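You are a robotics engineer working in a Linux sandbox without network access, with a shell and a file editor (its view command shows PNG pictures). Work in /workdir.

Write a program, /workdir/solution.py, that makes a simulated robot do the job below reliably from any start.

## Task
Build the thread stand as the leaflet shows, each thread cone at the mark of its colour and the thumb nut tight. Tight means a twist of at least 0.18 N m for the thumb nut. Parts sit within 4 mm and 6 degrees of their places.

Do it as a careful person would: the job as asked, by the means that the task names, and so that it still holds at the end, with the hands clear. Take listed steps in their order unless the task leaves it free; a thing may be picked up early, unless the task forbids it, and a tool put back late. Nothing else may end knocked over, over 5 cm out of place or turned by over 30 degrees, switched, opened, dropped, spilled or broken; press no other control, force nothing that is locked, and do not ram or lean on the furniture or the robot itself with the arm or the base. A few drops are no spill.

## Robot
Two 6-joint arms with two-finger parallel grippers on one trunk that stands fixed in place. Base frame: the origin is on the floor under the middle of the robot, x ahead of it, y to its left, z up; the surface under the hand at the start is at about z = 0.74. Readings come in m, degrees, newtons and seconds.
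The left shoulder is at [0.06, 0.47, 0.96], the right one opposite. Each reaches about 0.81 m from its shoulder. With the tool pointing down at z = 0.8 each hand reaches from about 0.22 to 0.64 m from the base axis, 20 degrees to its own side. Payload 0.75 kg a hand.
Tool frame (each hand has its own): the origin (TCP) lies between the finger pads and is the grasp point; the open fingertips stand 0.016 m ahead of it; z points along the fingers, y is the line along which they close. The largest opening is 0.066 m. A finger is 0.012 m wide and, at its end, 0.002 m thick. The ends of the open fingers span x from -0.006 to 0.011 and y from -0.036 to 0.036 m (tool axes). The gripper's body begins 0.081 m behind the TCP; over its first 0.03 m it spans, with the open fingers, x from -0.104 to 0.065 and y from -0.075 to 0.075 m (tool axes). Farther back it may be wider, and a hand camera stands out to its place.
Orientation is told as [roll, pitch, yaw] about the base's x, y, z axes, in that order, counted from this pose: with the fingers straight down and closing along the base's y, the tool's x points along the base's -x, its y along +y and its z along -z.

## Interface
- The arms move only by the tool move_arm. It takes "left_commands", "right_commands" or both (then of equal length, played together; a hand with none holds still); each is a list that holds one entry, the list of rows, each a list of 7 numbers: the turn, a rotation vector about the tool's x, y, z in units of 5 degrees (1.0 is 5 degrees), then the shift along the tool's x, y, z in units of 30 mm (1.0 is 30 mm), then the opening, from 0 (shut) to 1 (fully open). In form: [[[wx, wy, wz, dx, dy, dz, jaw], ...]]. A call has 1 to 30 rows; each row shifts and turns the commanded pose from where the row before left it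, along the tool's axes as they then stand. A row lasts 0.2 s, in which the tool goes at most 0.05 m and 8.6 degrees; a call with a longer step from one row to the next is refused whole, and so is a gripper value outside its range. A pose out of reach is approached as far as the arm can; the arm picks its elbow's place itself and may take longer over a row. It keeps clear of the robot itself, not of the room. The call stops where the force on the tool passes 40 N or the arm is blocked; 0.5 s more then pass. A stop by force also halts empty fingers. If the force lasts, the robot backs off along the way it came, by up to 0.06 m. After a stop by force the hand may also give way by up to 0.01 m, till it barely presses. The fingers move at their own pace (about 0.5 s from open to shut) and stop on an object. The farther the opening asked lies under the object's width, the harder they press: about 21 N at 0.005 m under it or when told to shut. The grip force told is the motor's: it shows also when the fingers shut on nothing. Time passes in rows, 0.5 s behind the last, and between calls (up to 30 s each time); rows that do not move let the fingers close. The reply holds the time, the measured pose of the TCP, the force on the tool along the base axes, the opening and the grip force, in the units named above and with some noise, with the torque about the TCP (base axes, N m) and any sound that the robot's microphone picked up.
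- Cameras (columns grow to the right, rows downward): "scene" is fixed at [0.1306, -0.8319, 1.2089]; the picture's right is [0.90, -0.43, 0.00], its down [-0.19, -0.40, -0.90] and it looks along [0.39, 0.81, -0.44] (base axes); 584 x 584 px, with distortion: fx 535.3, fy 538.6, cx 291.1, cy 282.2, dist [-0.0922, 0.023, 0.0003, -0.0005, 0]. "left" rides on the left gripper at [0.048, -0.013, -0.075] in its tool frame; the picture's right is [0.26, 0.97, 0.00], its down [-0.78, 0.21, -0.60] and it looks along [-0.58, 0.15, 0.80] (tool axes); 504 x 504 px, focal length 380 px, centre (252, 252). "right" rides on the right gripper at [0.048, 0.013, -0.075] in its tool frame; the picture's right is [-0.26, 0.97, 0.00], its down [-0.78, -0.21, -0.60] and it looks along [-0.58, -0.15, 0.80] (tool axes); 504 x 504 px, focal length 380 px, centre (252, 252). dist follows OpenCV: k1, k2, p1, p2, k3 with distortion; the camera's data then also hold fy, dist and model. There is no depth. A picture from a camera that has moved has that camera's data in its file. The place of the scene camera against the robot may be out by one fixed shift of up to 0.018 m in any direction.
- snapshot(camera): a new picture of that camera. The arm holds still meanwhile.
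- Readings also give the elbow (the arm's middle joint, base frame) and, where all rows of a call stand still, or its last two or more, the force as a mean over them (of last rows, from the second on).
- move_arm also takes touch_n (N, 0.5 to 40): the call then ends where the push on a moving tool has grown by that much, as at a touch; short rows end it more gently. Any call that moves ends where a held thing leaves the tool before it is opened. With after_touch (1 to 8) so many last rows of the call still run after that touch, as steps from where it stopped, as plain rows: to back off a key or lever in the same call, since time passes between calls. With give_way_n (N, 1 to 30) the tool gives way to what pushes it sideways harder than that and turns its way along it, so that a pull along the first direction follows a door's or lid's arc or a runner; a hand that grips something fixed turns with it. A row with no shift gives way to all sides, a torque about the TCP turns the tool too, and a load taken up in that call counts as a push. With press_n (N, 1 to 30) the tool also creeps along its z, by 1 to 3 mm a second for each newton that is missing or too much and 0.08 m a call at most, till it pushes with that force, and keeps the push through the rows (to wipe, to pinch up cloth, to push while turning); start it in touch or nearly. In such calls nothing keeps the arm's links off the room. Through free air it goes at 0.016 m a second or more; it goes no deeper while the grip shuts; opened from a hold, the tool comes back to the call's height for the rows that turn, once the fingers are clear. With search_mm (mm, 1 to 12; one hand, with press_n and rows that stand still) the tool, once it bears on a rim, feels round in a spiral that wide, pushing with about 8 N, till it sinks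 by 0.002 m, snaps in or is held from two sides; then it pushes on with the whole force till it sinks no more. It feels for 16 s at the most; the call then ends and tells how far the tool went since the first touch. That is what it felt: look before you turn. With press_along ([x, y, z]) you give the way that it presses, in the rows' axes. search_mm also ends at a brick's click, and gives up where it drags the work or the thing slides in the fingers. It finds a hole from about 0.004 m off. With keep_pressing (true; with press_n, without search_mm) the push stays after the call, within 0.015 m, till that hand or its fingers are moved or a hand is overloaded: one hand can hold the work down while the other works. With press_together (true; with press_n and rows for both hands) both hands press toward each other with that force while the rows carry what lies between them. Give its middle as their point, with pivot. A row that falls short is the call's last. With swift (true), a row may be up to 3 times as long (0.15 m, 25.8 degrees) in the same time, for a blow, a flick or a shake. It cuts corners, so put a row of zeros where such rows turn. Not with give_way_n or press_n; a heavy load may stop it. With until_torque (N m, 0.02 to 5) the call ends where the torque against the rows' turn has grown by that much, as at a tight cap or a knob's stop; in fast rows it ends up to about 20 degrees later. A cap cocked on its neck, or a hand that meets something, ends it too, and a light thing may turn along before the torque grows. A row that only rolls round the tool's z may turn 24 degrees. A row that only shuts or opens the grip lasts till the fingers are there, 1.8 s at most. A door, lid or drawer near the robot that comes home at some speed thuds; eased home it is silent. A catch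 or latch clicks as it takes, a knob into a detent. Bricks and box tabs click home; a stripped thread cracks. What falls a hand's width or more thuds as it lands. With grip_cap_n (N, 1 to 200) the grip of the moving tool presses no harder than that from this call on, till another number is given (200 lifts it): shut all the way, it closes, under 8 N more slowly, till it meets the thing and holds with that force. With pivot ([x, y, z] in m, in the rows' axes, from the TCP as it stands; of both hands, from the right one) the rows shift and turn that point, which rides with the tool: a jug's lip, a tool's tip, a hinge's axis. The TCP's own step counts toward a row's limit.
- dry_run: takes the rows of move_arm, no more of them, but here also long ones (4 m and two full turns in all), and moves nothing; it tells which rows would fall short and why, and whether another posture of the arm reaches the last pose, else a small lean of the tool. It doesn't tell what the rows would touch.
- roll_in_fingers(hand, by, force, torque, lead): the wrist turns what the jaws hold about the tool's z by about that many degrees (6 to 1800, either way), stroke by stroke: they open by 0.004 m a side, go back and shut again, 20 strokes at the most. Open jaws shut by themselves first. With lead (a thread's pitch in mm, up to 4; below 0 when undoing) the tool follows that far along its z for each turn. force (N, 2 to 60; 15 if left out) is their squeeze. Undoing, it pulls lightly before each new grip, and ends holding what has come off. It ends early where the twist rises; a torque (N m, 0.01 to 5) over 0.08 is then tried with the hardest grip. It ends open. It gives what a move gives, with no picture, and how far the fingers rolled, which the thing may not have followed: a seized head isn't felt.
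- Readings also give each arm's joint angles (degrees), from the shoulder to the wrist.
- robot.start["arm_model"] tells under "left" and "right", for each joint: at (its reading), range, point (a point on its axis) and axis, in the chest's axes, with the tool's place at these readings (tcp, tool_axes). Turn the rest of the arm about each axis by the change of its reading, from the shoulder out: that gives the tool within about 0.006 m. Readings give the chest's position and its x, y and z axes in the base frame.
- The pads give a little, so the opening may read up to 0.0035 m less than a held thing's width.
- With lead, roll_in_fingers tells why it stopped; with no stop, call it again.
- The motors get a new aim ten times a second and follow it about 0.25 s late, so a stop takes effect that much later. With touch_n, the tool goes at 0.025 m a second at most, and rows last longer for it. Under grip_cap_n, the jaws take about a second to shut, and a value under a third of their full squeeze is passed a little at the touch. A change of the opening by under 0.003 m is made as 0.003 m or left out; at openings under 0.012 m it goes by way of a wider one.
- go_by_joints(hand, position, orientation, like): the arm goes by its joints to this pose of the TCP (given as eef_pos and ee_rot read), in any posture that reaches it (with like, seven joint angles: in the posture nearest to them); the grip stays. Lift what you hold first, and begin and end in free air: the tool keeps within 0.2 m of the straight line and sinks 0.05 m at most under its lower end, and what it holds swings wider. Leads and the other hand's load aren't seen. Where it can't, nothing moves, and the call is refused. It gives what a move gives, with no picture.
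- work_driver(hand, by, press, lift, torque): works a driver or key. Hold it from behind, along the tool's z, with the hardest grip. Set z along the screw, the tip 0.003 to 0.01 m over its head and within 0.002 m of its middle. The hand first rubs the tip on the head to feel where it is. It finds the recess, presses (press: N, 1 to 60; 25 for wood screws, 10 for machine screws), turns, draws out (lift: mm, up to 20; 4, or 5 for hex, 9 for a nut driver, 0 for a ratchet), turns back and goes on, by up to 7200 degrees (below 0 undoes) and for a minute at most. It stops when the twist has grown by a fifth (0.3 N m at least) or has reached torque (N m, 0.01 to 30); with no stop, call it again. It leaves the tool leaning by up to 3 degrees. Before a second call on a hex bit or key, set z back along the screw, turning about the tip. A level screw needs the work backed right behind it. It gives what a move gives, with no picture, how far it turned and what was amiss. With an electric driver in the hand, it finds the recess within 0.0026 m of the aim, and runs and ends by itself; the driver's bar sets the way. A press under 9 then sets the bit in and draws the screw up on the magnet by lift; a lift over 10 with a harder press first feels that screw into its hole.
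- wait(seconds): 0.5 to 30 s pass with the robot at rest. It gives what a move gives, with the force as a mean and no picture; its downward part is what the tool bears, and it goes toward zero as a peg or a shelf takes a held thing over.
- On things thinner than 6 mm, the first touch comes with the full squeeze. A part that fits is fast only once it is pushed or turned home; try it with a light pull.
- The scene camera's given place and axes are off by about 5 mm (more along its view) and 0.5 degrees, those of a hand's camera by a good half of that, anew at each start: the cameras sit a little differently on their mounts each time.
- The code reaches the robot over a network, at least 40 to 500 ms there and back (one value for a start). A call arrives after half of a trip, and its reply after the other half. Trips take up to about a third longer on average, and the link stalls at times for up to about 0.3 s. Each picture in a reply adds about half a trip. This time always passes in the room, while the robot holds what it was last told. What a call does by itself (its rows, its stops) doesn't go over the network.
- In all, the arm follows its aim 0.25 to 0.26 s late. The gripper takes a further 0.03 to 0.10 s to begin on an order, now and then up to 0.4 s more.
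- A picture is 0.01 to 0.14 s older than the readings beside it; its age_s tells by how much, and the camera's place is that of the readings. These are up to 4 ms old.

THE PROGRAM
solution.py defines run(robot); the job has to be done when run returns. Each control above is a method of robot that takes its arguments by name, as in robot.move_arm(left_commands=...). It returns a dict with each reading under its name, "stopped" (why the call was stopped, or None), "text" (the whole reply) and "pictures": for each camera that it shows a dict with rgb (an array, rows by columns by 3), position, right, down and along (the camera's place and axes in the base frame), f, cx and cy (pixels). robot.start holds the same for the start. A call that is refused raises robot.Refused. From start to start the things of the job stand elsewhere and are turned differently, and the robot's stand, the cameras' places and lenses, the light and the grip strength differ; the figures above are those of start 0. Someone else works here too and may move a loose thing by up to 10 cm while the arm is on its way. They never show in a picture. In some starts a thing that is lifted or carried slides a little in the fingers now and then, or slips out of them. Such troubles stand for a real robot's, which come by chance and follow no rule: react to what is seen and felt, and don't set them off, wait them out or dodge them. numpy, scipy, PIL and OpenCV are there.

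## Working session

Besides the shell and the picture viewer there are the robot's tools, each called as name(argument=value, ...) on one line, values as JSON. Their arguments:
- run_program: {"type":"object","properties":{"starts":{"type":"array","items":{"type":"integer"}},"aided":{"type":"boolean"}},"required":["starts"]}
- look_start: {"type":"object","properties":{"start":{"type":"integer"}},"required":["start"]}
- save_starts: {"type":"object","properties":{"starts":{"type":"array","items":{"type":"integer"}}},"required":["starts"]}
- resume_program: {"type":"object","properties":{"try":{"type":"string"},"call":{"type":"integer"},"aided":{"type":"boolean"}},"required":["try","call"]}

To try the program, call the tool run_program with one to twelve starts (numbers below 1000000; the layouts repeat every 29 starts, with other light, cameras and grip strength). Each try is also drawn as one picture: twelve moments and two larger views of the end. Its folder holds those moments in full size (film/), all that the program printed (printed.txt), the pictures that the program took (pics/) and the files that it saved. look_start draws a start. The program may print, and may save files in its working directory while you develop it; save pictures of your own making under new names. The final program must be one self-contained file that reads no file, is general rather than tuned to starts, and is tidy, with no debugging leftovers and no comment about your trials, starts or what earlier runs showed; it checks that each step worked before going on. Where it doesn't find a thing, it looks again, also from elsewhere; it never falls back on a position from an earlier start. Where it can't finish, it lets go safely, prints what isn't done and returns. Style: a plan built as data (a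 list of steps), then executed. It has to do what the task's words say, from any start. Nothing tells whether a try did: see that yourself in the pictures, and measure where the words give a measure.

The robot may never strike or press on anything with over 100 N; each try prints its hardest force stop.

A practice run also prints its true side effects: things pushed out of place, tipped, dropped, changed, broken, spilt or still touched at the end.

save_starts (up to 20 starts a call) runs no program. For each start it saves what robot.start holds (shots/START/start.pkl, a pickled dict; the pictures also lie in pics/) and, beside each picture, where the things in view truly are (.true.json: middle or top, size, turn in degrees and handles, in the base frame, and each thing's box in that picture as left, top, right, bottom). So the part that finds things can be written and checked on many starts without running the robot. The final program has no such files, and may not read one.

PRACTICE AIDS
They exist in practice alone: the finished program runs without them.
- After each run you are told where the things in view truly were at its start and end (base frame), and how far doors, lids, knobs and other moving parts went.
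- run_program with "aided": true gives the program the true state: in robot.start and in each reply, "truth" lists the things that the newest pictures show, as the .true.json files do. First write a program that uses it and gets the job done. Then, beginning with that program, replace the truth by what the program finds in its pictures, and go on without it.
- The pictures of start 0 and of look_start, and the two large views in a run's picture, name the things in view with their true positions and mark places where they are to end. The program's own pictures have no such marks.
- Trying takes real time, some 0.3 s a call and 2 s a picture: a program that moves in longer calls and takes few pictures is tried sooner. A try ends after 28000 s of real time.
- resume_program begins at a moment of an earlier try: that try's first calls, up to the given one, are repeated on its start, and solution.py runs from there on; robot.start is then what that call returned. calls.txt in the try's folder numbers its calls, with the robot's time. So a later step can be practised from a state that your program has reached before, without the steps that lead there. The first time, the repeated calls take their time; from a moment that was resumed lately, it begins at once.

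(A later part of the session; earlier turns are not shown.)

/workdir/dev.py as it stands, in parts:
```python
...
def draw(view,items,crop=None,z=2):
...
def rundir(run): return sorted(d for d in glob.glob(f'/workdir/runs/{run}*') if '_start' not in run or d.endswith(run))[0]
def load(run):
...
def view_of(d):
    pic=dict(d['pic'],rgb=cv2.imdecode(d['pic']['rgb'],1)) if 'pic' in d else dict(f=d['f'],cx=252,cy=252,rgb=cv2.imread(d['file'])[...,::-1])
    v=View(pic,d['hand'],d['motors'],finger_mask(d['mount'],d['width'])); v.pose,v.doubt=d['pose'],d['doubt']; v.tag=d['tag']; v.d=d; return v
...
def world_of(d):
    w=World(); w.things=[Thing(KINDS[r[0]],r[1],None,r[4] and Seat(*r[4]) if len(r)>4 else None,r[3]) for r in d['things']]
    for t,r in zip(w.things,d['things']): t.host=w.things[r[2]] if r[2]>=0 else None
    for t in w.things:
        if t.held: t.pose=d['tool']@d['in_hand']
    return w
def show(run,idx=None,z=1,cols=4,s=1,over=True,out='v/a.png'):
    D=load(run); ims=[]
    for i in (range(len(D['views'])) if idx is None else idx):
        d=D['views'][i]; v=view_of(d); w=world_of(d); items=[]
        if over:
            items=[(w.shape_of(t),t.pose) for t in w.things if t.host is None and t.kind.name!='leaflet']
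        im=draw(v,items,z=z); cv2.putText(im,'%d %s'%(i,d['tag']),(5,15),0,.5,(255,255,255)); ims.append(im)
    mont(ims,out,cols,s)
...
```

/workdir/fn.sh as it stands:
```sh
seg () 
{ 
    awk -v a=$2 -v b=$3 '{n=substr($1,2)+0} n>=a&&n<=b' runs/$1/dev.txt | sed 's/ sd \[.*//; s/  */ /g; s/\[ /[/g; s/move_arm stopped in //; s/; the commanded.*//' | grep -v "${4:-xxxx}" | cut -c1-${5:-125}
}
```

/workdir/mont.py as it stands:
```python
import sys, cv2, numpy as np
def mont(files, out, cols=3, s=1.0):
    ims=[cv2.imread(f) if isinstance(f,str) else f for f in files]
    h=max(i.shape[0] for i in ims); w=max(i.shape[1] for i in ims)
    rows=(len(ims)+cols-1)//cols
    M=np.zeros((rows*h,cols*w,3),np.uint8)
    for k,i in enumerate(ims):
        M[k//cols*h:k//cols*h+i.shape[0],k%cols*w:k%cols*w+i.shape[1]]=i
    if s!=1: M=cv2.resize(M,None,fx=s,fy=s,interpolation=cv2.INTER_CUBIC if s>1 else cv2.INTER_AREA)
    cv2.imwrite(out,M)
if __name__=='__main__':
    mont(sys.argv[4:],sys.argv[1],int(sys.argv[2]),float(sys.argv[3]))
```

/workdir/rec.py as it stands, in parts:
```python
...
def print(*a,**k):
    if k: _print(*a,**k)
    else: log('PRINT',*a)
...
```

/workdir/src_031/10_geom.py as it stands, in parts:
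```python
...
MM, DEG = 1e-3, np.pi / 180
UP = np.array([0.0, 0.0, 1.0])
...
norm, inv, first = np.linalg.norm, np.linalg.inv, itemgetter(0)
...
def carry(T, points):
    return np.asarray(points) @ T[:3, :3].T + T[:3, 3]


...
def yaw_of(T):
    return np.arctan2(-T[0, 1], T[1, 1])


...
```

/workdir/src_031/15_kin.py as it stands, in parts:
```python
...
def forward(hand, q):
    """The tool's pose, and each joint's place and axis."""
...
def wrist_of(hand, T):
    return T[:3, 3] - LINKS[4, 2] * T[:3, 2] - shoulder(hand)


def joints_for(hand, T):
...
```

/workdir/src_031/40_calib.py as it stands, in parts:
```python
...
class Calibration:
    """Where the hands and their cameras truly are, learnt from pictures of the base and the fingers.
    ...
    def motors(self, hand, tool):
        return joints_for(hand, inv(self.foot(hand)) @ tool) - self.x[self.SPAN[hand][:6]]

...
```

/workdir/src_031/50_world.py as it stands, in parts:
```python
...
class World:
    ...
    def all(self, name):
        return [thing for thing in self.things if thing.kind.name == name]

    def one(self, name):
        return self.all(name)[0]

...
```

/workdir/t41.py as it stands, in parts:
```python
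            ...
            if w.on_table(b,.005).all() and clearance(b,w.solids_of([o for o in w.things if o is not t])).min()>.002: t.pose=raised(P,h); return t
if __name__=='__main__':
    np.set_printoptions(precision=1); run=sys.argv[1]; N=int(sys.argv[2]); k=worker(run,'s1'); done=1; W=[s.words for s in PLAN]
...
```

```bash
cd /workdir && cat > t43.py <<'E'
from dev import *
def near(run,idx,name,r=70,z=3,cols=4,both=True,out='v/a.png',h=.5):
    D=load(run); ims=[]
    for i in idx:
        d=D['views'][i]; v=view_of(d); w=world_of(d); t=w.all(name)[0] if isinstance(name,str) else w.things[name]
        c=(carry(t.pose,UP*t.kind.top*h),r)
        ims.append(draw(v,[(t.kind.shape,t.pose)],c,z)); cv2.putText(ims[-1],'%d'%i,(5,15),0,.5,(255,255,255))
        if both: ims.append(draw(v,[],c,z))
    mont(ims,out,cols,1)
if __name__=='__main__':
    near(sys.argv[1],map(int,sys.argv[3:]),sys.argv[2])
E
python t43.py 031_start13 "thumb nut" 147 148 149 150; cat src/30_view.py
```

```text
# ------------------------------------------------------------------ pictures

def ramp(x, low, high):
    return np.clip((x - low) / (high - low), 0, 1)


def packed(image, dtype=np.uint8):
    """An image of values from 0 to 1, as whole numbers."""
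    return np.round(image * np.iinfo(dtype).max).astype(dtype)


def sample(image, uv):
    """Values of a packed image at pixel positions."""
    flat = uv.reshape(-1, 1, 2).astype(np.float32)
    parts = [cv2.remap(image, flat[i:i + 30000], None, cv2.INTER_LINEAR,
                       borderMode=cv2.BORDER_REPLICATE) for i in range(0, len(flat), 30000)]
    values = np.concatenate(parts or [np.zeros(0)]).astype(np.float32) / np.iinfo(image.dtype).max
    return values.reshape(uv.shape[:-1] + image.shape[2:])


def heading(normal):
    """The nearest of eight directions in a picture."""
    return np.round(np.arctan2(normal[:, 1], normal[:, 0]) / np.pi * 8).astype(int) % 8


class Camera:
    """A hand's camera at some pose, and what is known to block its sight."""

    def __init__(self, pose, blind, screens=()):
        self.pose, self.blind, self.screens = pose, blind, screens
        self.focal, self.centre = FOCAL, (SIZE - 1) / 2

    def project(self, points):
        q = (points - self.pose[:3, 3]) @ self.pose[:3, :3]
        return q[..., :2] / np.maximum(q[..., 2:], 1e-3) * self.focal + self.centre

    def ray(self, uv):
        xy = (np.asarray(uv, float) - self.centre) / self.focal
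        return unit(np.concatenate([xy, np.ones_like(xy[..., :1])], -1) @ self.pose[:3, :3].T)

    def at_height(self, uv, z):
        ray, eye = self.ray(uv), self.pose[:3, 3]
        return eye + ray * (z - eye[2]) / np.minimum(ray[..., 2:], -1e-3)

    def frames(self, points):
        """Whether points lie in the picture, and clear of the fingers."""
        uv = self.project(points)
        col, row = np.clip(np.round(uv), 0, SIZE - 1).astype(int).T
        return ((uv > 4) & (uv < SIZE - 5)).all(-1) & ~self.blind[row, col]

    def shows(self, points):
        inside = self.frames(points)
        for shape, pose in self.screens:
            back = inv(pose)
            inside[inside] = ~shape.hides(carry(back, self.pose[:3, 3]), carry(back, points[inside]))
        return inside

    def covers(self, points):
        """How well it shows points on the table, from 0 to 1."""
        sight = self.pose[:3, 3] - points
        return self.shows(points) * ramp(unit(sight)[:, 2], 0.4, 0.7) * ramp(norm(sight, axis=1), 0.6, 0.4)

    def outline(self, shape, pose):
        """Visible edge points of a part: places, pixels, outward normals, paints, shares."""
        index = shape.seen_from(carry(inv(pose), self.pose[:3, 3]))
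        points = carry(pose, shape.data[index, :3])
        keep = self.shows(points)
        index, points = index[keep], points[keep]
        uv = self.project(points)
        along, out = (self.project(points + 1e-4 * shape.data[index, i:i + 3] @ pose[:3, :3].T) - uv
                      for i in (3, 12))
        normal = unit(along[:, ::-1] * [1, -1])
        normal *= np.where((normal * out).sum(1) < 0, -1, 1)[:, None]
        share = np.minimum(norm(along, axis=1) / 1e-4 * shape.data[index, 17] / 4, 1)
        return points, uv, normal, shape.paint[index], share


class View(Camera):
    """A picture, taken at some motor angles."""

    def __init__(self, picture, hand, motors, blind):
        super().__init__(None, blind)
        self.hand, self.motors, self.doubt, self.maps = hand, motors, None, {}
        self.focal, self.centre = picture['f'], np.array([picture['cx'], picture['cy']]) - 0.5
        self.image = packed(cv2.GaussianBlur(picture['rgb'] / np.float32(255), (0, 0), 0.6), np.uint16)
        self.lenience = 0.15                      # the worth of an edge that has the wrong colour
        light, warm, green = self.tones()
        wood = (abs(warm - 0.65) < 0.25) & (abs(green - 0.04) < 0.1) & ~blind
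        self.exposure = np.median(light[wood]) if wood.sum() > 2000 else np.log(125)

    @property
    def rgb(self):
        return self.image / np.float32(257)

    def tones(self):
        """Brightness, red against blue, and green against both, on a log scale."""
        rgb = self.rgb + 4
        r, g, b = cv2.split(cv2.log(rgb))
        return cv2.log(sum(cv2.split(rgb)) / 3), r - b, g - (r + b) / 2

    def paint(self, name):
        """A packed map of how much each pixel looks like the named surface."""
        if name not in self.maps:
            light, warm, green = self.tones()
            light, plain = light - self.exposure, ramp(abs(green), 0.22, 0.14)

            def tinted(hue, span, depth):
                r, g, b = cv2.split(self.rgb)
                off = wrap(np.arctan2(3 ** 0.5 * (g - b), 2 * r - g - b) / DEG - hue, 360)
                most = np.maximum(np.maximum(r, g), b)
                full = (most - np.minimum(np.minimum(r, g), b)) / (most + 8)
                return ramp(abs(off), 1.2 * span, 0.8 * span) * ramp(full, depth - 0.08, depth + 0.08)

            self.maps[name] = packed({
                'black': lambda: ramp(light, -0.6, -0.95) * ramp(abs(warm), 0.8, 0.55),
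                'grey': lambda: ramp(warm, 0.33, 0.18) * ramp(warm, -0.7, -0.5) * plain,
                'white': lambda: ramp(abs(warm - 0.15), 0.38, 0.24) * ramp(light, -0.6, -0.25) * plain,
                'wood': lambda: ramp(abs(warm - 0.7), 0.42, 0.3) * plain,
                'table': lambda: ramp(abs(warm - 0.7), 0.42, 0.3) * ramp(light, -0.75, -0.5) * plain,
                'blue': lambda: tinted(-125, 16, 0.38),
                'green': lambda: tinted(93, 30, 0.42),
                'red': lambda: tinted(-2, 12, 0.38),
                'orange': lambda: tinted(16, 7, 0.64),
            }[name]())
        return self.maps[name]

    def profiles(self, uv, normal, paint, reach):
        """Edge strength along each normal, in half pixels from -reach to reach."""
        steps = np.arange(-2 * reach - 1, 2 * reach + 2) / 2
        spots = uv[:, None] + steps[:, None] * normal[:, None]
        tangent = normal[:, None, ::-1] * [1, -1]
        colour = sum(sample(self.image, spots + k * tangent) for k in (-1, 0, 1)) * (255 / 3)
        level = colour.mean(2)[:, 1:-1]
        slope = norm(colour[:, 2:] - colour[:, :-2], axis=2)
        strength = slope / (level + 25)
        fits = np.ones_like(strength)
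        for name in set(paint) - {'any'}:
            mine = paint == name
            fits[mine] = sample(self.paint(name), spots[mine, 1:-1] - 2 * normal[mine, None])
        return steps[1:-1], slope, strength / (strength + 0.07) * (self.lenience + (1 - self.lenience) * fits)

    def edges(self, uv, normal, paint, reach):
        """Offset to the best edge near each outline point, and its worth."""
        steps, slope, worth = self.profiles(uv, normal, paint, int(np.ceil(reach)) + 1)
        peak = (slope[:, 1:-1] >= slope[:, :-2]) & (slope[:, 1:-1] > slope[:, 2:])
        score = peak * worth[:, 1:-1] * np.exp(-0.5 * (steps[1:-1] / reach) ** 2)
        rows, best = np.arange(len(uv)), score.argmax(1) + 1
        a, b, c = (slope[rows, best + k] for k in (-1, 0, 1))
        offset = steps[best] + np.clip(0.25 * (c - a) / np.maximum(2 * b - a - c, 1e-6), -0.3, 0.3)
        return offset, np.where(score.max(1) > 0, worth[rows, best], 0)

    def slopes(self):
        """Edge strength across each of eight directions."""
        if 'slopes' not in self.maps:
            soft = cv2.GaussianBlur(self.rgb, (0, 0), 0.8)
            dx, dy = (cv2.Sobel(soft, -1, i, 1 - i, scale=1 / 8) for i in (1, 0))
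            xx, xy, yy = (dx * dx).sum(2), (dx * dy).sum(2), (dy * dy).sum(2)
            level, maps = soft.mean(2) + 25, []
            for a in np.arange(8) * np.pi / 8:
                c, s = float(np.cos(a)), float(np.sin(a))
                across = np.maximum(c * c * xx + 2 * c * s * xy + s * s * yy, 0)
                strength = np.sqrt(across) / level
                aligned = (across / (xx + yy + 1e-6)) ** 2
                maps.append(packed(strength / (strength + 0.05) * aligned * ~self.blind))
            self.maps['slopes'] = maps
        return self.maps['slopes']

    def scan(self, shape, pose, shifts):
        """How well a part's outline fits at each of many shifts of its pose."""
        points, _, normal, _, share = self.outline(shape, pose)
        spots, way = self.project(points + shifts[:, None]), heading(normal)
        scores = [sample(slope, spots[:, way == k]) @ share[way == k] for k, slope in enumerate(self.slopes())]
        return sum(scores) / (share.sum() + 5)

    def sweep(self, shape, pose, reach, blur=1.2, level=True):
        """The pose shifted (level, or across the sight) to where its outline fits best, and how well."""
        points, uv, normal, paint, share = self.outline(shape, pose)
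        if len(uv) < 8:
            return pose, 0.0
        pad, total = reach + 3, np.zeros((2 * reach + 1,) * 2, np.float32)
        slopes = [np.pad(m, pad) for m in self.slopes()]
        paints = {name: np.pad(self.paint(name) * np.float32(0.85 / 255) + 0.15, pad) for name in set(paint) - {'any'}}
        edge_at, paint_at = (np.round(spots).astype(int) + 3 for spots in (uv, uv - 2 * normal))
        for (u, v), (i, j), k, name, w in zip(edge_at, paint_at, heading(normal), paint, share):
            n = len(total)
            edge = slopes[k][v:v + n, u:u + n] * np.float32(w / 255)
            total += edge * paints[name][j:j + n, i:i + n] if name in paints else edge
        total = cv2.GaussianBlur(total / share.sum(), (0, 0), blur)
        offsets = np.arange(-reach, reach + 1)
        total *= 1 - 0.15 * (offsets[:, None] ** 2 + offsets ** 2) / reach ** 2
        row, col = np.unravel_index(total.argmax(), total.shape)
        middle, eye = points.mean(0), self.pose[:3, 3]
        pixel = self.project(middle) + [col - reach, row - reach]
        place = self.at_height(pixel, middle[2]) if level else eye + self.ray(pixel) * norm(middle - eye)
        return nudged(pose, np.r_[place - middle, 0, 0, 0]), float(total.max())


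class Fit:
    """A part's pose as fitted to one picture."""

    def __init__(self, view, shape, guess, cov, start=None, reaches=(5, 3, 2, 1.5, 1.2)):
        shift = lever(guess[:3, 3] - view.pose[:3, 3])
        prior = inv(cov + shift @ view.doubt @ shift.T)
        self.pose = guess if start is None else start
        self.support, self.count, self.info = 0.0, 0.0, np.zeros((6, 6))
        for reach in reaches:
            points, uv, normal, paint, share = view.outline(shape, self.pose)
            if len(uv) < 8:
                self.support = 0.0
                break
            offset, worth = view.edges(uv, normal, paint, reach)
            grad = np.stack([((view.project(points + 1e-5 * e) - uv) * normal).sum(1) / 1e-5
                             for e in np.eye(3)], 1)
            J = np.c_[grad, np.cross(points - self.pose[:3, 3], grad)]
            pull, step = prior @ gap(self.pose, guess), np.zeros(6)
            for scale in (reach, reach / 2, reach / 3, reach / 3):
                weight = share * worth ** 2 / (1 + ((offset - J @ step) / scale) ** 2) ** 2
                self.info = J.T @ (J * weight[:, None])
                step = np.linalg.solve(self.info + prior, J.T @ (weight * offset) + pull)
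            self.pose = nudged(self.pose, step)
            hit = (abs(offset - J @ step) < 1.0) * ramp(worth, 0.2, 0.45)
            self.support, self.count = float(hit @ share / share.sum()), float(hit @ share)
        self.view, self.cov = view, inv(self.info + prior)
        moved = gap(guess, self.pose)
        self.surprise = float(np.sqrt(moved @ prior @ moved))
```

View /workdir/v/a.png

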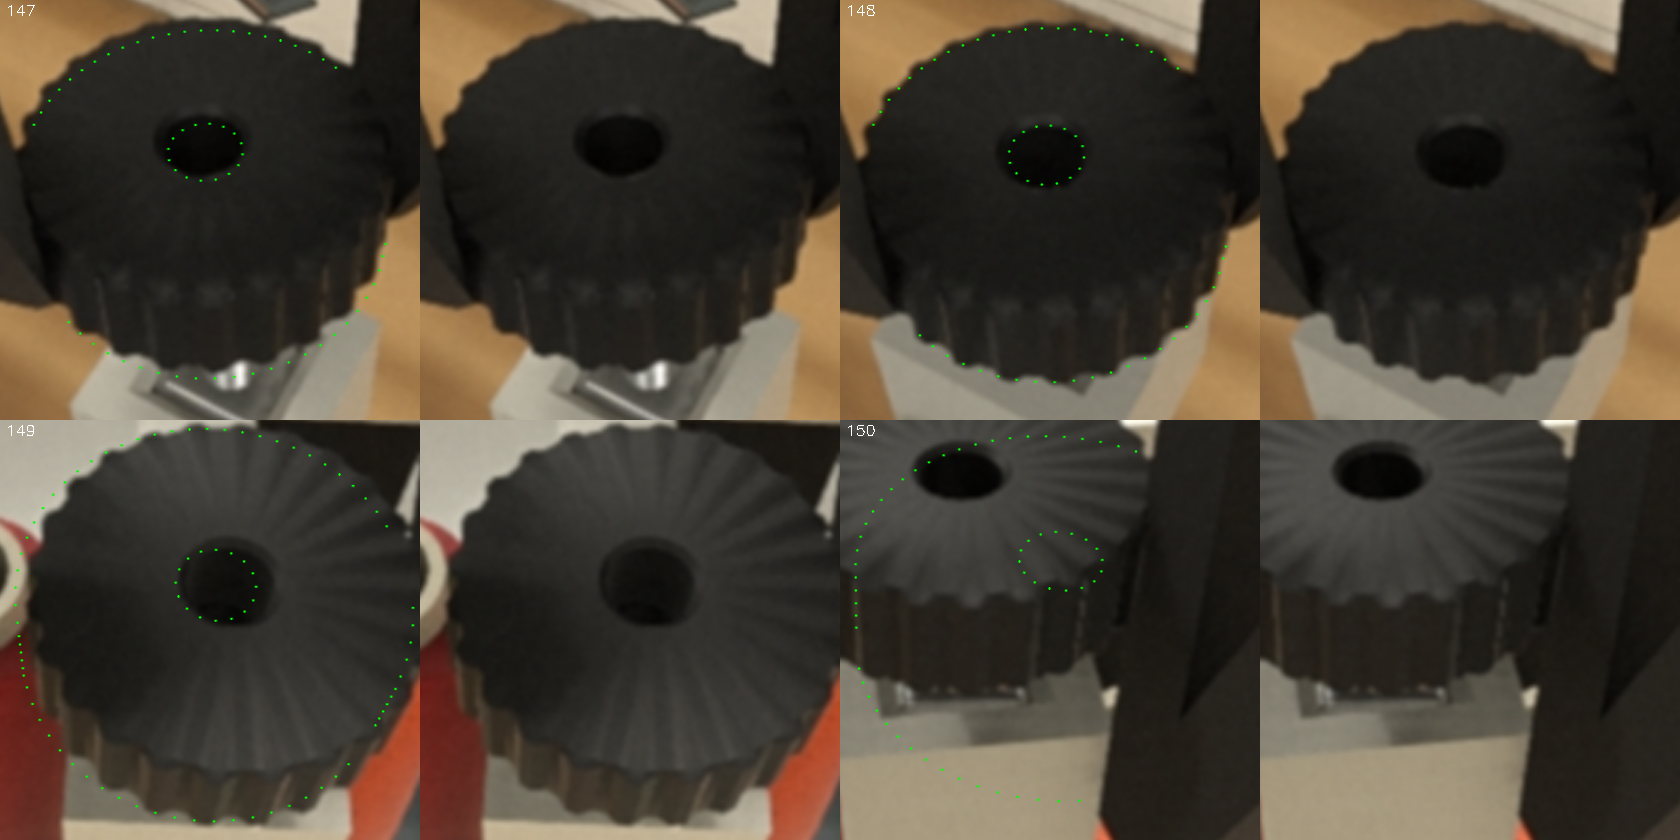

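```bash
cd /workdir && python -c "
from dev import *
show('031_start13',[149,150,151],cols=3)
D=load('031_start13')
for i in (145,147,149,150):
    d=D['views'][i]; w=world_of(d); print(i,[(t.kind.name,(t.place/MM).round(1)) for t in w.things if t.kind.name in('base','upper mast','guide arm','thumb nut')],yaw_of(w.one('base').pose)/DEG, d['tool'][:3,3]/MM, d['tool'][:3,2], d['motors']/DEG)
"; . ./fn.sh;  seg 031_start13 822 838 "xx" 140; sed -n '823,838p' runs/031_start13/calls.txt | cut -c1-200
```

```text
145 [('base', array([369.8, -79.2, 740.1])), ('upper mast', array([416.1, -76.7, 847. ])), ('guide arm', array([412.4, -78.7, 947.1])), ('thumb nut', array([ 628.9, -472.5,  739.9]))] 2.5807563562427083 [ 413.108  -75.719 1035.168] [ 0.042 -0.682 -0.73 ] [-51.103  40.116  44.016 -24.837  60.83   40.725]
147 [('base', array([367.9, -79.5, 740. ])), ('upper mast', array([414.5, -75.6, 846.8])), ('guide arm', array([413.3, -78.1, 943.9])), ('thumb nut', array([409.6, -78.2, 989.2]))] 3.3630152967947993 [ 409.55   -78.042 1013.538] [ 0.112  0.116 -0.987] [49.832 28.769 58.523 -4.767 83.908  2.077]
149 [('base', array([368.9, -80.7, 740.5])), ('upper mast', array([414.6, -76.5, 847.7])), ('guide arm', array([412.7, -78.6, 944.7])), ('thumb nut', array([412.1, -78.6, 972. ]))] 3.0004506277364675 [408.287 -81.49  989.62 ] [ 0.047  0.055 -0.997] [  49.462   32.291   56.786   -4.211   87.271 -149.397]
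150 [('base', array([368.9, -80.7, 740.5])), ('upper mast', array([414.6, -76.5, 847.7])), ('guide arm', array([412.7, -78.6, 944.7])), ('thumb nut', array([412.9, -77.6, 973.4]))] 3.0004506277364675 [425.417 -91.445 977.06 ] [ 0.004 -0.012 -1.   ] [  47.622   37.739   49.628   -4.938   93.463 -148.892]
[822] held v148 True sup 0.69 n 41 [0.3 0. -0.3] [0. -2.3 -0. ] 
[822] inserted at 6.3
[823] wiggle 6.3 -> 5.2
[826] alone thumb nut v149 True sup 0.68 n 52 [0.9 1. 2. -0. 0. 0. ]
[830] settle 4 calls miss 4.0 [3.2 2.4 7.9 -0.2 -0. -0.1]
[833] roll 230 0.14
[836] alone thumb nut v150 False sup 0.31 n 18 [-0.6 -0.3 -0.2 0. -0. -0. ]
[838] line short [-1.5 1.2 10.7 0.7 -0.4 0.2] F [-3.8 -3.6 -6.3]
823 1630.0 s move_arm
824 1631.2 s move_arm
825 1634.4 s move_arm
826 1634.4 s snapshot
827 1635.4 s move_arm
828 1636.2 s move_arm
829 1637.1 s move_arm
830 1637.9 s move_arm
831 1639.3 s move_arm
832 1640.3 s move_arm
833 1645.8 s move_arm
834 1647.2 s move_arm
835 1651.8 s move_arm
836 1651.8 s snapshot
837 1653.2 s move_arm
838 1654.8 s move_arm
```

View /workdir/v/a.png

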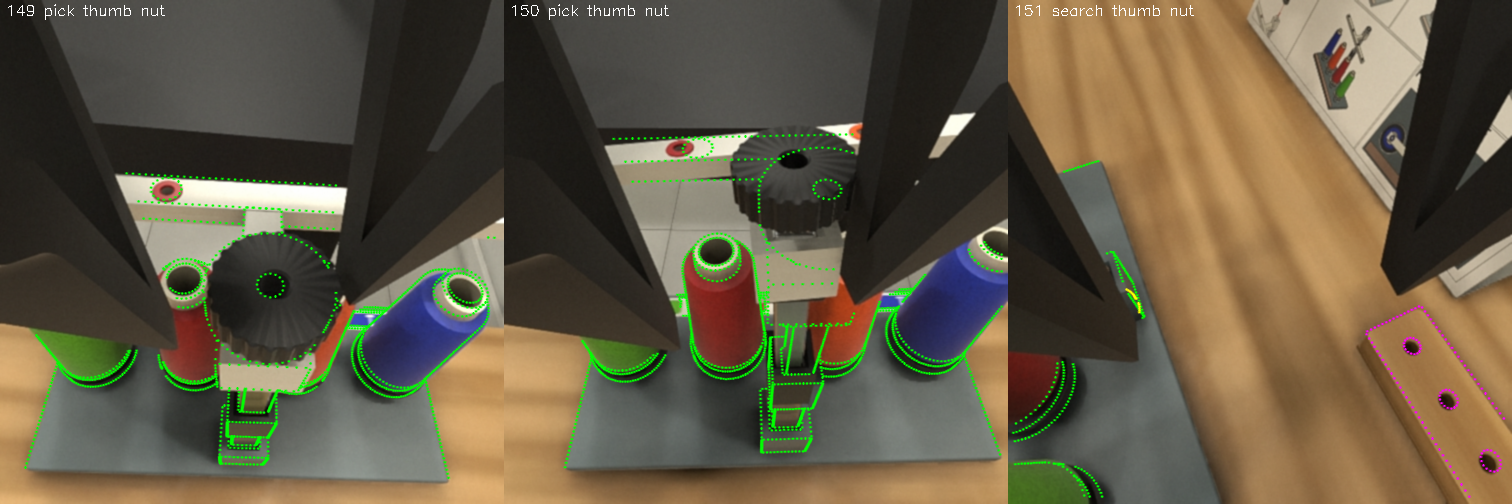

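```bash
cd /workdir && . ./fn.sh; seg 031_start17 676 708 "likeliest" 140; echo; seg 031_start12 655 700 "likeliest\|wiggle\|sink" 140
```

```text
[678] line short [-0.1 0.1 -1.3 -0.1 0.1 0.1] F [-9. -14.6 -6. ]
[680] fit base v121 True sup 0.84 n 509 [0.5 0. -0.2 -0. -0.1 0.1]
[680] alone upper mast v121 True sup 0.83 n 95 [0.1 -0.1 -0.6 -0. 0.2 0.1]
[680] state s22 t=1349 real=1375 cpu=118 mb=419
[680] STEP 22 guide arm
[680] pick guide arm right tilt 0 side 90 [539. -519.7 739.6] q [-5.9 41.2 85.2 -0. 53.7 -6.1]
[682] fit guide arm v122 True sup 0.96 n 239 [-0. -0.5 0.1 0. -0. -0.1]
[683] settle 1 calls miss 1.1 [1.1 0.1 -0.2 0.1 0. -0.3]
[684] line short [1.5 -0.3 0.4 -0. -0.2 -0.2] F [-2.4 -0.7 3.3]
[686] settle 2 calls miss 0.8 [0.4 -0.6 -0. -0.3 -0.4 -0.1]
[688] line short [2.1 0.1 4.8 0. -0.6 0.5] F [0.7 -0.4 -6.4]
[688] width 22.7 in hand [1.4 -0.1 29.6]
[689] STOPPED row 6 (right hand): the held thing left the tool
[689] trouble in follow : the right arm was stopped: stopped in row 6 (right hand): the held thing left the tool
[689] trouble in insert : the right arm was stopped: stopped in row 6 (right hand): the held thing left the tool
[689] PRINT guide arm: the right arm was stopped: stopped in row 6 (right hand): the held thing left the tool
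[692] line short [-2.7 0.3 -7.5 0.1 0.9 0.2] F [0.6 -0.6 -4.5]
[693] search guide arm [534.7 -519.3 920.8]
[695] found at [545.3 -455.7 740.1] [0. 0. 1.]
[695] pick guide arm right tilt 0 side 0 [545.3 -455.7 740.1] q [1.9 41.4 84.6 -0.1 54.1 -80. ]
[697] fit guide arm v124 False sup 0.18 n 20 [0.7 0.1 -0.1 0.1 -0. 0.1]
[697] trouble in pick : the guide arm is not at its place
[697] PRINT guide arm: the guide arm is not at its place
[697] search guide arm [545.3 -455.7 740.1]
[700] found at [545.3 -455.8 740. ] [0. 0. 1.]
[700] pick guide arm right tilt 0 side 270 [545.3 -455.8 740. ] q [1.7 41.7 84. -0.1 54.3 9.7]
[702] fit guide arm v126 True sup 0.69 n 235 [-0.2 0.2 -0.3 0.1 0. 0. ]
[703] settle 1 calls miss 0.7 [-0.1 -0.7 -2.1 -0.1 0.2 0.2]
[704] line short [0.1 0.5 -1.1 0.1 -0.2 -0.3] F [-0.5 -0.2 2.9]
[705] settle 1 calls miss 0.8 [-0.7 -0.3 -0.2 -0.1 0.3 0.1]
[708] line short [1.9 0.4 5.8 0.2 -0.6 -0. ] F [0.4 -0.2 -5.4]
[708] trouble in pick : the fingers missed the guide arm
[708] PRINT guide arm: the fingers missed the guide arm
[708] FAILED guide arm
[708] state failed t=1408 real=1419 cpu=126 mb=419

[656] settle 2 calls miss 1.1 [0.9 0.4 0.5 0.4 -0.3 -0.3]
[658] line short [-1.2 -0.3 3.6 0.2 -0.8 0. ] F [1.2 -0.4 -5.1]
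[658] width 10.9 in hand [0.5 0.7 116.5]
[661] held v118 True sup 0.78 n 88 [-1.8 0. 1.2] [0.3 0.6 0.1] 
[661] fit base v118 True sup 0.76 n 445 [0.1 -0.3 0.2 -0.2 0. -0. ]
[668] settle 7 calls miss 3.5 [-3.1 -4.5 -12.6 0.7 -0.6 0.1]
[669] line short [-1.8 -3.7 -4.7 -0.3 0.1 0.1] F [11.3 15.5 3.6]
[670] line short [-1.8 -3.6 -16.4 -1.4 0.9 0.2] F [7.6 11.7 8.8]
[673] held v119 True sup 0.77 n 87 [-0.4 -0.1 0.4] [0. 0.4 -0. ] 
[673] NO ENTRY upper mast [0.3 1. 33.2 -0.6 0.3 0. ]
[674] line short [-2.1 -3.1 -9.2 -0.9 0.4 -0.1] F [-11.4 -13.6 -7.1]
[676] held v120 True sup 0.74 n 85 [-0.2 -0. 0.3] [0. 0.1 -0.1] 
[676] fit base v120 True sup 0.79 n 440 [0.1 0.1 -0.3 -0. 0. -0. ]
[677] line short [-2.5 -3.4 -4. -0.4 0.1 0. ] F [11.3 16.8 4.5]
[684] settle 7 calls miss 4.6 [-3.2 -3.9 -12.9 0.2 -0.1 0. ]
[685] line short [-2.5 -3.8 -4.9 -0.3 0.1 0. ] F [10.7 15.5 3.9]
[686] line short [-2.3 -3.3 -16. -1.4 0.9 0.1] F [8.1 10.9 7.6]
[689] held v121 True sup 0.76 n 86 [0.4 0.1 -0.7] [-0. -0.1 0. ] 
[689] NO ENTRY upper mast [-0.9 1.6 30.3 -0.3 0.6 0.3]
[690] line short [-2.1 -2.8 -9. -0.9 0.4 -0.2] F [-8.5 -10.7 -5.5]
[692] held v122 True sup 0.75 n 88 [-0.3 -0.1 0.3] [-0.1 0.7 -0.1] 
[692] fit base v122 True sup 0.79 n 448 [-0.1 0. -0.1 -0. -0. -0. ]
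[699] settle 7 calls miss 4.5 [-2. -3.7 -14.9 -0.1 0. -0. ]
[700] line short [-1.5 -3. -4.7 -0.5 0.3 0.1] F [10.4 15.7 3.5]
```

```bash
cd /workdir && . ./fn.sh; seg 031_start12 832 910 "likeliest" 140; cat src/15_kin.py | sed -n 1,131p
```

```text
[832] settle 2 calls miss 1.4 [1.4 0.1 -2. -0.1 0.5 -0. ]
[833] line short [0.6 1.6 -2.7 0. 0.1 0. ] F [-4.2 -1.2 3.2]
[837] settle 4 calls miss 0.6 [-0.2 -0.6 -0.6 0.3 -0. -0.1]
[839] line short [0.8 0.9 4.4 0.4 -0.7 -0.1] F [-0.4 0.2 -6. ]
[839] width 28.8 in hand [0.3 0.1 23.6]
[842] held v140 True sup 0.74 n 46 [-1.1 0.1 -0.2] [-0. -0.9 -0. ] 
[842] fit base v140 True sup 0.74 n 433 [0. -1. -0.6 -0.2 -0.2 -0.1]
[843] line short [-4.2 -2.9 -4.4 -0.2 0. -0.1] F [10.7 15.7 4.9]
[850] settle 7 calls miss 2.5 [-1.9 -1.9 -11.6 0.3 -0.2 0.1]
[851] line short [-2.2 -2.7 -8.2 -0.5 0.4 0.1] F [10.7 14.6 5.1]
[852] wiggle 14.7 -> 14.5
[853] wiggle 14.5 -> 13.0
[854] held v141 True sup 0.71 n 44 [0. -0. 0.1] [-0. -0.4 0. ] 
[854] NO ENTRY thumb nut [-0.3 3.2 12.9 0. 0.7 0.1]
[855] line short [-2.7 -3.5 -10.6 -0.4 0.3 0. ] F [-6.8 -10.8 -3.9]
[857] held v142 True sup 0.77 n 47 [0. 0. -0.1] [-0. 0.1 -0. ] 
[857] fit base v142 True sup 0.71 n 380 [0.5 -0. -0.2 -0.1 -0. -0.1]
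[864] settle 7 calls miss 2.5 [-1.5 -2.2 -14.4 0.3 -0.2 0.1]
[865] line short [-2.2 -3.2 -8.5 -0.1 0.1 0.2] F [10.9 15. 6.2]
[866] wiggle 15.0 -> 14.7
[867] wiggle 14.7 -> 14.8
[868] held v143 True sup 0.67 n 41 [-0.3 -0.1 0.3] [0.1 0.1 0. ] 
[868] NO ENTRY thumb nut [-1.4 2.4 14.5 -0.6 0.7 -0.1]
[869] line short [-2.1 -3. -9.8 -0.7 0.3 0.2] F [-9.2 -15.1 -5.5]
[871] held v144 True sup 0.76 n 47 [-0.2 -0.1 0.2] [0.1 0.2 0. ] 
[871] fit base v144 True sup 0.76 n 411 [-0.1 0.4 0.3 0.2 0. -0.1]
[872] line short [-2.2 -3.8 -5. 0.1 -0. 0.3] F [11.4 17. 5.1]
[879] settle 7 calls miss 2.7 [-1.7 -2.4 -11.5 0.3 -0.3 0. ]
[880] line short [-2.6 -3.4 -7.5 -0.5 0.4 0. ] F [11. 14.5 6.2]
[881] wiggle 14.0 -> 13.0
[882] wiggle 13.0 -> 9.8
[883] line short [-1.1 -2.3 -5.3 0.2 -0. -0.2] F [10.8 16. 3.8]
[884] held v145 True sup 0.72 n 43 [0.2 0.1 -0.2] [-0. -0.2 -0. ] 
[884] inserted at 9.6
[885] wiggle 9.6 -> 7.2
[888] alone thumb nut v146 True sup 0.77 n 65 [-0.2 -0.5 -0.1 -0. -0. -0. ]
[892] settle 4 calls miss 2.4 [-1.5 -2. -12.4 0.5 -0.4 0.1]
[895] line short [-1.5 -2.9 -10.5 -0.6 0.3 -0.1] F [-9.3 -13.6 -6.2]
[896] PRINT thumb nut: the fingers missed the thumb nut
[906] CLIPPED ['right hand out of reach, approached as far as the arm can: row 1 (row 1: the arm is stretched; short by 0.006 m and 2.0 degr
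[906] trouble in follow : the right arm was at the end of its reach
[906] trouble in settle : the right arm was at the end of its reach
[906] PRINT thumb nut: the right arm was at the end of its reach

# ------------------------------------------------------------------ the robot's build

SIDE = {'left': 1, 'right': -1}
LINKS = np.array([[0, 0, 0], [0.0596, 0, 0.3], [0, 0, 0.3], [0, 0, 0], [0, 0, 0.1997], [0, 0, 0]])
LIMITS = np.array([[-175, 175], [-104, 70], [2, 178], [-175, 175], [-105, 126], [-175, 175]]) * DEG
STIFFNESS = np.array([43.0, 265.0, 227.0, 10.0, 37.0, 10.0])      # N m a radian
PLAY = np.array([0.25, 0.5, 0.38, 0.1, 0.12, 0.18]) * DEG         # lag of each joint from friction
REACH = 0.594                                                     # shoulder to wrist
FULL_OPENING = 0.066
FOCAL, SIZE = 379.6, 504                                          # of the hands' cameras, in pixels
PAD = np.array([2.0, 0.0, 8.0]) * MM                              # where a part's axis passes the pads
JOINT_LEVERS = np.array([0.5, 0.3, 0.25, 0.2, 0.2, 0.25])         # metres of way counted for a radian


def shoulder(hand):
    return np.array([0.06, 0.47 * SIDE[hand], 0.96])


def camera_mount(hand):
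    s = SIDE[hand]
    axes = [[0.2556 * s, 0.9668, 0], [-0.776, 0.2052 * s, -0.5965], [-0.5767, 0.1525 * s, 0.8026]]
    return frame([0.048, -0.0128 * s, -0.075], Rotation.from_matrix(np.transpose(axes)).as_matrix())


def forward(hand, q):
    """The tool's pose, and each joint's place and axis."""
    p, R, places, axes = shoulder(hand), np.eye(3), [], []
    for i, (angle, link) in enumerate(zip(q, LINKS)):
        rolls = i in (0, 3, 5)
        places.append(p)
        axes.append(R[:, 2 if rolls else 1])
        R = R @ (rot_z(angle) if rolls else rot_y(angle))
        p = p + R @ link
    return frame(p, R), np.array(places), np.array(axes)


def jacobian(hand, q):
    T, places, axes = forward(hand, q)
    return np.c_[np.cross(axes, T[:3, 3] - places), axes].T


def wrist_of(hand, T):
    return T[:3, 3] - LINKS[4, 2] * T[:3, 2] - shoulder(hand)


def joints_for(hand, T):
    w = wrist_of(hand, T)
    upper, lower, bend = norm(LINKS[1]), LINKS[2, 2], np.arctan2(LINKS[1, 0], LINKS[1, 2])
    elbow = np.arccos(np.clip((w @ w - upper ** 2 - lower ** 2) / (2 * upper * lower), -1, 1))
    q1 = np.arctan2(w[1], w[0])
    q2 = np.arctan2(norm(w[:2]), w[2]) - bend - np.arctan2(lower * np.sin(elbow), upper + lower * np.cos(elbow))
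    M = (rot_z(q1) @ rot_y(q2 + elbow + bend)).T @ T[:3, :3]
    return np.array([q1, q2, elbow + bend, np.arctan2(M[1, 2], M[0, 2]),
                     np.arccos(np.clip(M[2, 2], -1, 1)), np.arctan2(M[2, 1], -M[2, 0])])


def read_pose(reply, hand):
    R = Rotation.from_euler('xyz', reply[hand + '_ee_rot'], degrees=True).as_matrix()
    return frame(reply[hand + '_eef_pos'], R @ FINGERS_DOWN)


def finger_hulls(width):
    """Corners of the convex pieces of both fingers, in the tool's frame."""
    wedge = [(x, y, 16) for x in (-1.6, 8.2) for y in (0, 1.9)]
    wedge += [(x, y, -50) for x in (-25.2, 22.2) for y in (6.4, 28.6)]
    heel = [(x, y, z) for y in (8, 23.3)
            for x, z in ((29.8, -50.5), (30.9, -58), (28.9, -61), (0, -80), (0, -45))]
    return [(np.array(hull) * MM + [0, width / 2, 0]) * [1, side, 1]
            for side in (1, -1) for hull in (wedge, heel)]


def finger_mask(mount, width):
    """The pixels of a hand's picture that its fingers cover, with a margin."""
    mask = np.zeros((SIZE, SIZE), np.uint8)
    for hull in finger_hulls(width):
        q = carry(inv(mount), hull)
        uv = q[:, :2] / np.maximum(q[:, 2:], 3 * MM) * FOCAL + (SIZE - 1) / 2
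        cv2.fillConvexPoly(mask, cv2.convexHull(np.int32(np.round(uv))), 1)
    return cv2.dilate(mask, cv2.getStructuringElement(cv2.MORPH_ELLIPSE, (11, 11))) > 0


def weight_torques(hand, q):
    """What the links' weight does to each joint, N m."""
    T, places, axes = forward(hand, q)
    centres = [(places[1] + places[2]) / 2, (places[2] + places[4]) / 2, places[4] + 0.07 * T[:3, 2]]
    torques = np.zeros(6)
    for centre, weight, last in zip(centres, (5.0, 5.0, 5.5), (1, 2, 4)):
        moments = np.cross(centre - places[:last + 1], -weight * UP)
        torques[:last + 1] += (moments * axes[:last + 1]).sum(1)
    return torques


def tool_pose(p, azimuth, tilt):
    """The tool at p, its fingers leaning from straight down by `tilt` toward `azimuth`."""
    return frame(p, rot_z(azimuth) @ rot_y(-tilt) @ FINGERS_DOWN)


def bearing(hand, p):
    return np.arctan2(*(p - shoulder(hand))[1::-1])


def in_range(q, margin):
    return (q > LIMITS[:, 0] + margin).all() and (q < LIMITS[:, 1] - margin).all() and q[4] > 2.3 * margin


def reachable(hand, T):
    """Joint angles for a pose that the arm takes with some ease, else None."""
    if norm(wrist_of(hand, T)) > REACH:
        return None
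    q = joints_for(hand, T)
    return q if in_range(q, 6 * DEG) and abs(q[3]) < 80 * DEG else None


def body_balls(width):
    """Balls (x, y, z, radius) that fill the gripper with a little to spare, in the tool's frame."""
    balls = []
    for wedge in finger_hulls(width)[::2]:
        balls += [(*(a + (b - a) * t), 0.002 + 0.003 * t) for a, b in zip(wedge[:4], wedge[4:])
                  for t in (0, 0.12, 0.25, 0.4, 0.6, 0.8, 1, 1.25)]
    balls += [(x, y, -0.093, 0.017) for x in (-0.008, 0.018) for y in np.linspace(-0.063, 0.063, 7)]
    balls += [(0.051, y, -0.085, 0.02) for y in (-0.014, 0.014)]
    balls += [(x, y, -0.115, 0.028) for x in (-0.05, -0.083) for y in (-0.012, 0.012)]
    return np.array(balls + [(0, 0, z, 0.045) for z in (-0.13, -0.165, -0.2)])


def arm_balls(hand, q, tool_balls):
    T, places, _ = forward(hand, q)
    forearm = places[4] + np.linspace(0.15, 1, 6)[:, None] * (places[2] - places[4])
    return np.r_[carry_balls(T, tool_balls), np.c_[forearm, np.full(6, 0.045)]]
```

```bash
cd /workdir && sed -n 1,117p src/40_calib.py; python -c "
from dev import *
D=load('031_start12'); cal=Calibration(); cal.__dict__.update(D['cal'])
for i in (117,118,119,120,140,141,146):
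    d=D['views'][i]; q=joints_for('right',d['tool']); print(i,d['motors']/DEG,q/DEG,norm(wrist_of('right',d['tool'])),norm(wrist_of('right',forward('right',d['motors'])[0])),(cal.motors('right',d['tool'])-d['motors'])/DEG)
import pickle
for s in range(18,26):
    S=pickle.load(open(rundir('031_start12')+f'/state_s{s}.pkl','rb')); a=S['arms']['right']; print(s,'aim-motors',(a[0]-a[5])/DEG,'bias',a[1]/DEG)
"
```

```text
# ------------------------------------------------------------------ calibration

def finger_shape():
    shape = Shape(0.8)
    for wedge in finger_hulls(FULL_OPENING)[::2]:
        shape.hull(wedge / MM, 'black')
    keep = shape.data[:, 2] > -0.036
    shape.data, shape.paint = shape.data[keep], shape.paint[keep]
    return shape


class Calibration:
    """Where the hands and their cameras truly are, learnt from pictures of the base and the fingers.

    Each arm has 17 unknowns: six joint offsets, the shift and lean of its foot, its camera's seat.
    Each place at which the base was seen adds three: x, y and yaw.
    """

    DEVIATION = np.r_[np.array([1.5, 0.6, 0.6, 3, 2, 2]) * DEG, [2.5 * MM] * 3, [0.25 * DEG] * 2,
                      [2.2 * MM] * 3, [0.2 * DEG] * 3]
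    SPAN = {'left': np.arange(17), 'right': np.arange(17, 34)}
    SCATTER = spread(0.25, 0.25, 0.05, 0.05)

    def __init__(self):
        self.x, self.cov = np.zeros(34), np.diag(np.tile(self.DEVIATION, 2) ** 2)
        self.sightings, self.seats = [], {hand: [] for hand in SIDE}

    def foot(self, hand):
        ideal = frame(shoulder(hand))
        return nudged(ideal, np.r_[self.x[self.SPAN[hand][6:11]], 0]) @ inv(ideal)

    def mount(self, hand):
        return nudged(camera_mount(hand), self.x[self.SPAN[hand][11:]])

    def tool(self, hand, motors):
        return self.foot(hand) @ forward(hand, motors + self.x[self.SPAN[hand][:6]])[0]

    def motors(self, hand, tool):
        return joints_for(hand, inv(self.foot(hand)) @ tool) - self.x[self.SPAN[hand][:6]]

    def camera(self, hand, motors):
        """The camera's pose at these motor angles, and how it hangs on the unknowns."""
        tool = self.tool(hand, motors)
        pose = tool @ self.mount(hand)
        H = np.zeros((6, len(self.x)))
        H[:, self.SPAN[hand]] = np.c_[lever(pose[:3, 3] - tool[:3, 3]) @ jacobian(hand, motors),
                                      lever(pose[:3, 3] - shoulder(hand))[:, :5],
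                                      np.kron(np.eye(2), tool[:3, :3])]
        return pose, H

    def doubt(self, hand, q):
        H = self.camera(hand, q)[1]
        return H @ self.cov @ H.T + self.SCATTER

    def place(self, view):
        """Gives a hand's picture the camera pose that is best known by now."""
        view.pose, view.doubt = self.camera(view.hand, view.motors)[0], self.doubt(view.hand, view.motors)
        return view

    def base(self, first=-3):
        x, y, yaw = self.x[first:][:3]
        return frame([x, y, TABLE], rot_z(yaw))

    def new_place(self, pose):
        self.x = np.r_[self.x, pose[:2, 3], yaw_of(pose)]
        self.cov = np.pad(self.cov, (0, 3))
        self.cov[-3:, -3:] = np.diag([0.05, 0.05, 0.1]) ** 2

    def misfit(self, hand, q, seen, info, first):
        """One sighting's residual, its slope and its noise."""
        camera, H = self.camera(hand, q)
        base = camera @ seen
        shift = lever(base[:3, 3] - camera[:3, 3])
        H = -shift @ H
        H[[0, 1, 5], [first, first + 1, first + 2]] = 1
        return gap(self.base(first), base), H, inv(info + inv(spread(50, 50, 30, 30))) + shift @ self.SCATTER @ shift.T

    def add(self, hand, q, fit):
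        sighting = (hand, q, inv(fit.view.pose) @ fit.pose, fit.info)
        if self.sightings:
            residual, H, noise = self.misfit(*sighting, len(self.x) - 3)
        if not self.sightings or residual @ np.linalg.solve(H @ self.cov @ H.T + noise, residual) > 120:
            self.new_place(fit.pose)
        self.sightings.append((*sighting, len(self.x) - 3))
        self.solve()

    def add_fingers(self, view):
        hand, view, shape = view.hand, copy(view), finger_shape()
        view.pose, view.doubt = camera_mount(hand), spread(2.5, 2.5, 0.25, 0.25)
        view.blind, view.maps = np.zeros_like(view.blind), {}
        start = view.sweep(shape, np.eye(4), 30, level=False)[0]
        fit = Fit(view, shape, np.eye(4), np.zeros((6, 6)), start, (10, 8, 6, 4, 3, 2, 1.5))
        if fit.support > 0.6:
            self.seats[hand].append(gap(view.pose, inv(fit.pose) @ view.pose))
            self.solve()

    def solve(self):
        extra = len(self.x) - 34
        for _ in range(3):
            info = np.diag(np.r_[np.tile(self.DEVIATION, 2) ** -2, np.ones(extra)])
            pull = info @ np.r_[-self.x[:34], np.zeros(extra)]
            for hand, seats in self.seats.items():
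                if seats:
                    part = self.SPAN[hand][11:]
                    weight = 1 / np.diag(spread(0.35, 0.5, 0.15, 0.15))
                    info[part, part] += weight
                    pull[part] += weight * (np.median(seats, 0) - self.x[part])
            for sighting in self.sightings:
                residual, H, noise = self.misfit(*sighting)
                weight = inv(noise + H @ self.cov @ H.T)
                weight = inv(noise) / (1 + residual @ weight @ residual / 30)
                info += H.T @ weight @ H
                pull += H.T @ weight @ residual
            self.x = self.x + np.linalg.solve(info, pull)
        self.cov = inv(info)

117 [15.567 27.132 76.397  0.02  76.164 13.136] [15.507 27.191 76.255 -0.109 76.148 14.574] 0.5109364054877796 0.5105328171387086 [ 0. -0.  0.  0.  0. -0.]
118 [ 53.893  41.325  35.747  -0.001 103.873 -42.919] [ 53.821  41.112  36.037  -0.058 103.661 -41.47 ] 0.5917299063695444 0.5920577334009127 [ 0. -0.  0.  0. -0.  0.]
119 [ 53.634  37.569  45.312   0.44   97.31  -43.066] [ 53.564  37.44   45.439   0.381  97.178 -41.626] 0.579078112938922 0.5792756028905193 [ 0. -0.  0. -0. -0.  0.]
120 [ 53.643  38.74   38.061   0.506 102.257 -42.789] [ 53.568  38.546  38.313   0.449 102.066 -41.345] 0.5890299782631598 0.5893407303890424 [ 0.  0.  0.  0. -0.  0.]
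140 [ 53.868  40.148  38.606   0.52  102.15  -42.43 ] [ 53.796  39.966  38.837   0.462 101.968 -40.986] 0.5883757036304795 0.5886649764160422 [ 0. -0.  0. -0. -0.  0.]
141 [ 54.453  38.502  43.092  -0.594  99.825 -42.151] [ 54.382  38.356  43.25   -0.652  99.677 -40.705] 0.5823758131853539 0.5826051142443531 [ 0. -0.  0.  0. -0.  0.]
146 [  54.527   38.183   44.091   -0.829   98.959 -149.373] [  54.457   38.044   44.235   -0.887   98.819 -147.926] 0.580917808789201 0.5811331990914778 [ 0. -0.  0. -0. -0.  0.]
18 aim-motors [-0.4   -1.665  1.955  0.275 -1.625  0.009] bias [ 0.03  -0.668  1.5    0.186 -1.5    0.093]
19 aim-motors [-0.4   -1.665  1.955  0.275 -1.625  0.009] bias [ 0.03  -0.668  1.5    0.186 -1.5    0.093]
20 aim-motors [-0.4   -1.665  1.955  0.275 -1.625  0.009] bias [ 0.03  -0.668  1.5    0.186 -1.5    0.093]
21 aim-motors [ 0.044 -3.067  1.588 -0.236 -2.13   0.301] bias [ 0.112 -1.5    1.5    0.075 -1.5    0.239]
22 aim-motors [ 0.21  -3.793  5.636 -0.614 -4.417  0.208] bias [ 0.226 -1.5    1.5   -0.312 -1.5    0.2  ]
23 aim-motors [ 0.214 -3.73   6.062 -0.428 -4.593 -0.061] bias [ 0.325 -1.5    1.5   -0.298 -1.5    0.123]
24 aim-motors [-0.056  0.364 -0.896 -0.05   0.4    0.181] bias [-0.003 -0.147  0.074  0.05  -0.036  0.26 ]
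25 aim-motors [ 0.981 -0.644 -0.071 -1.059  0.651  2.139] bias [ 0.738  0.066  0.122 -0.679  0.447  1.279]
```

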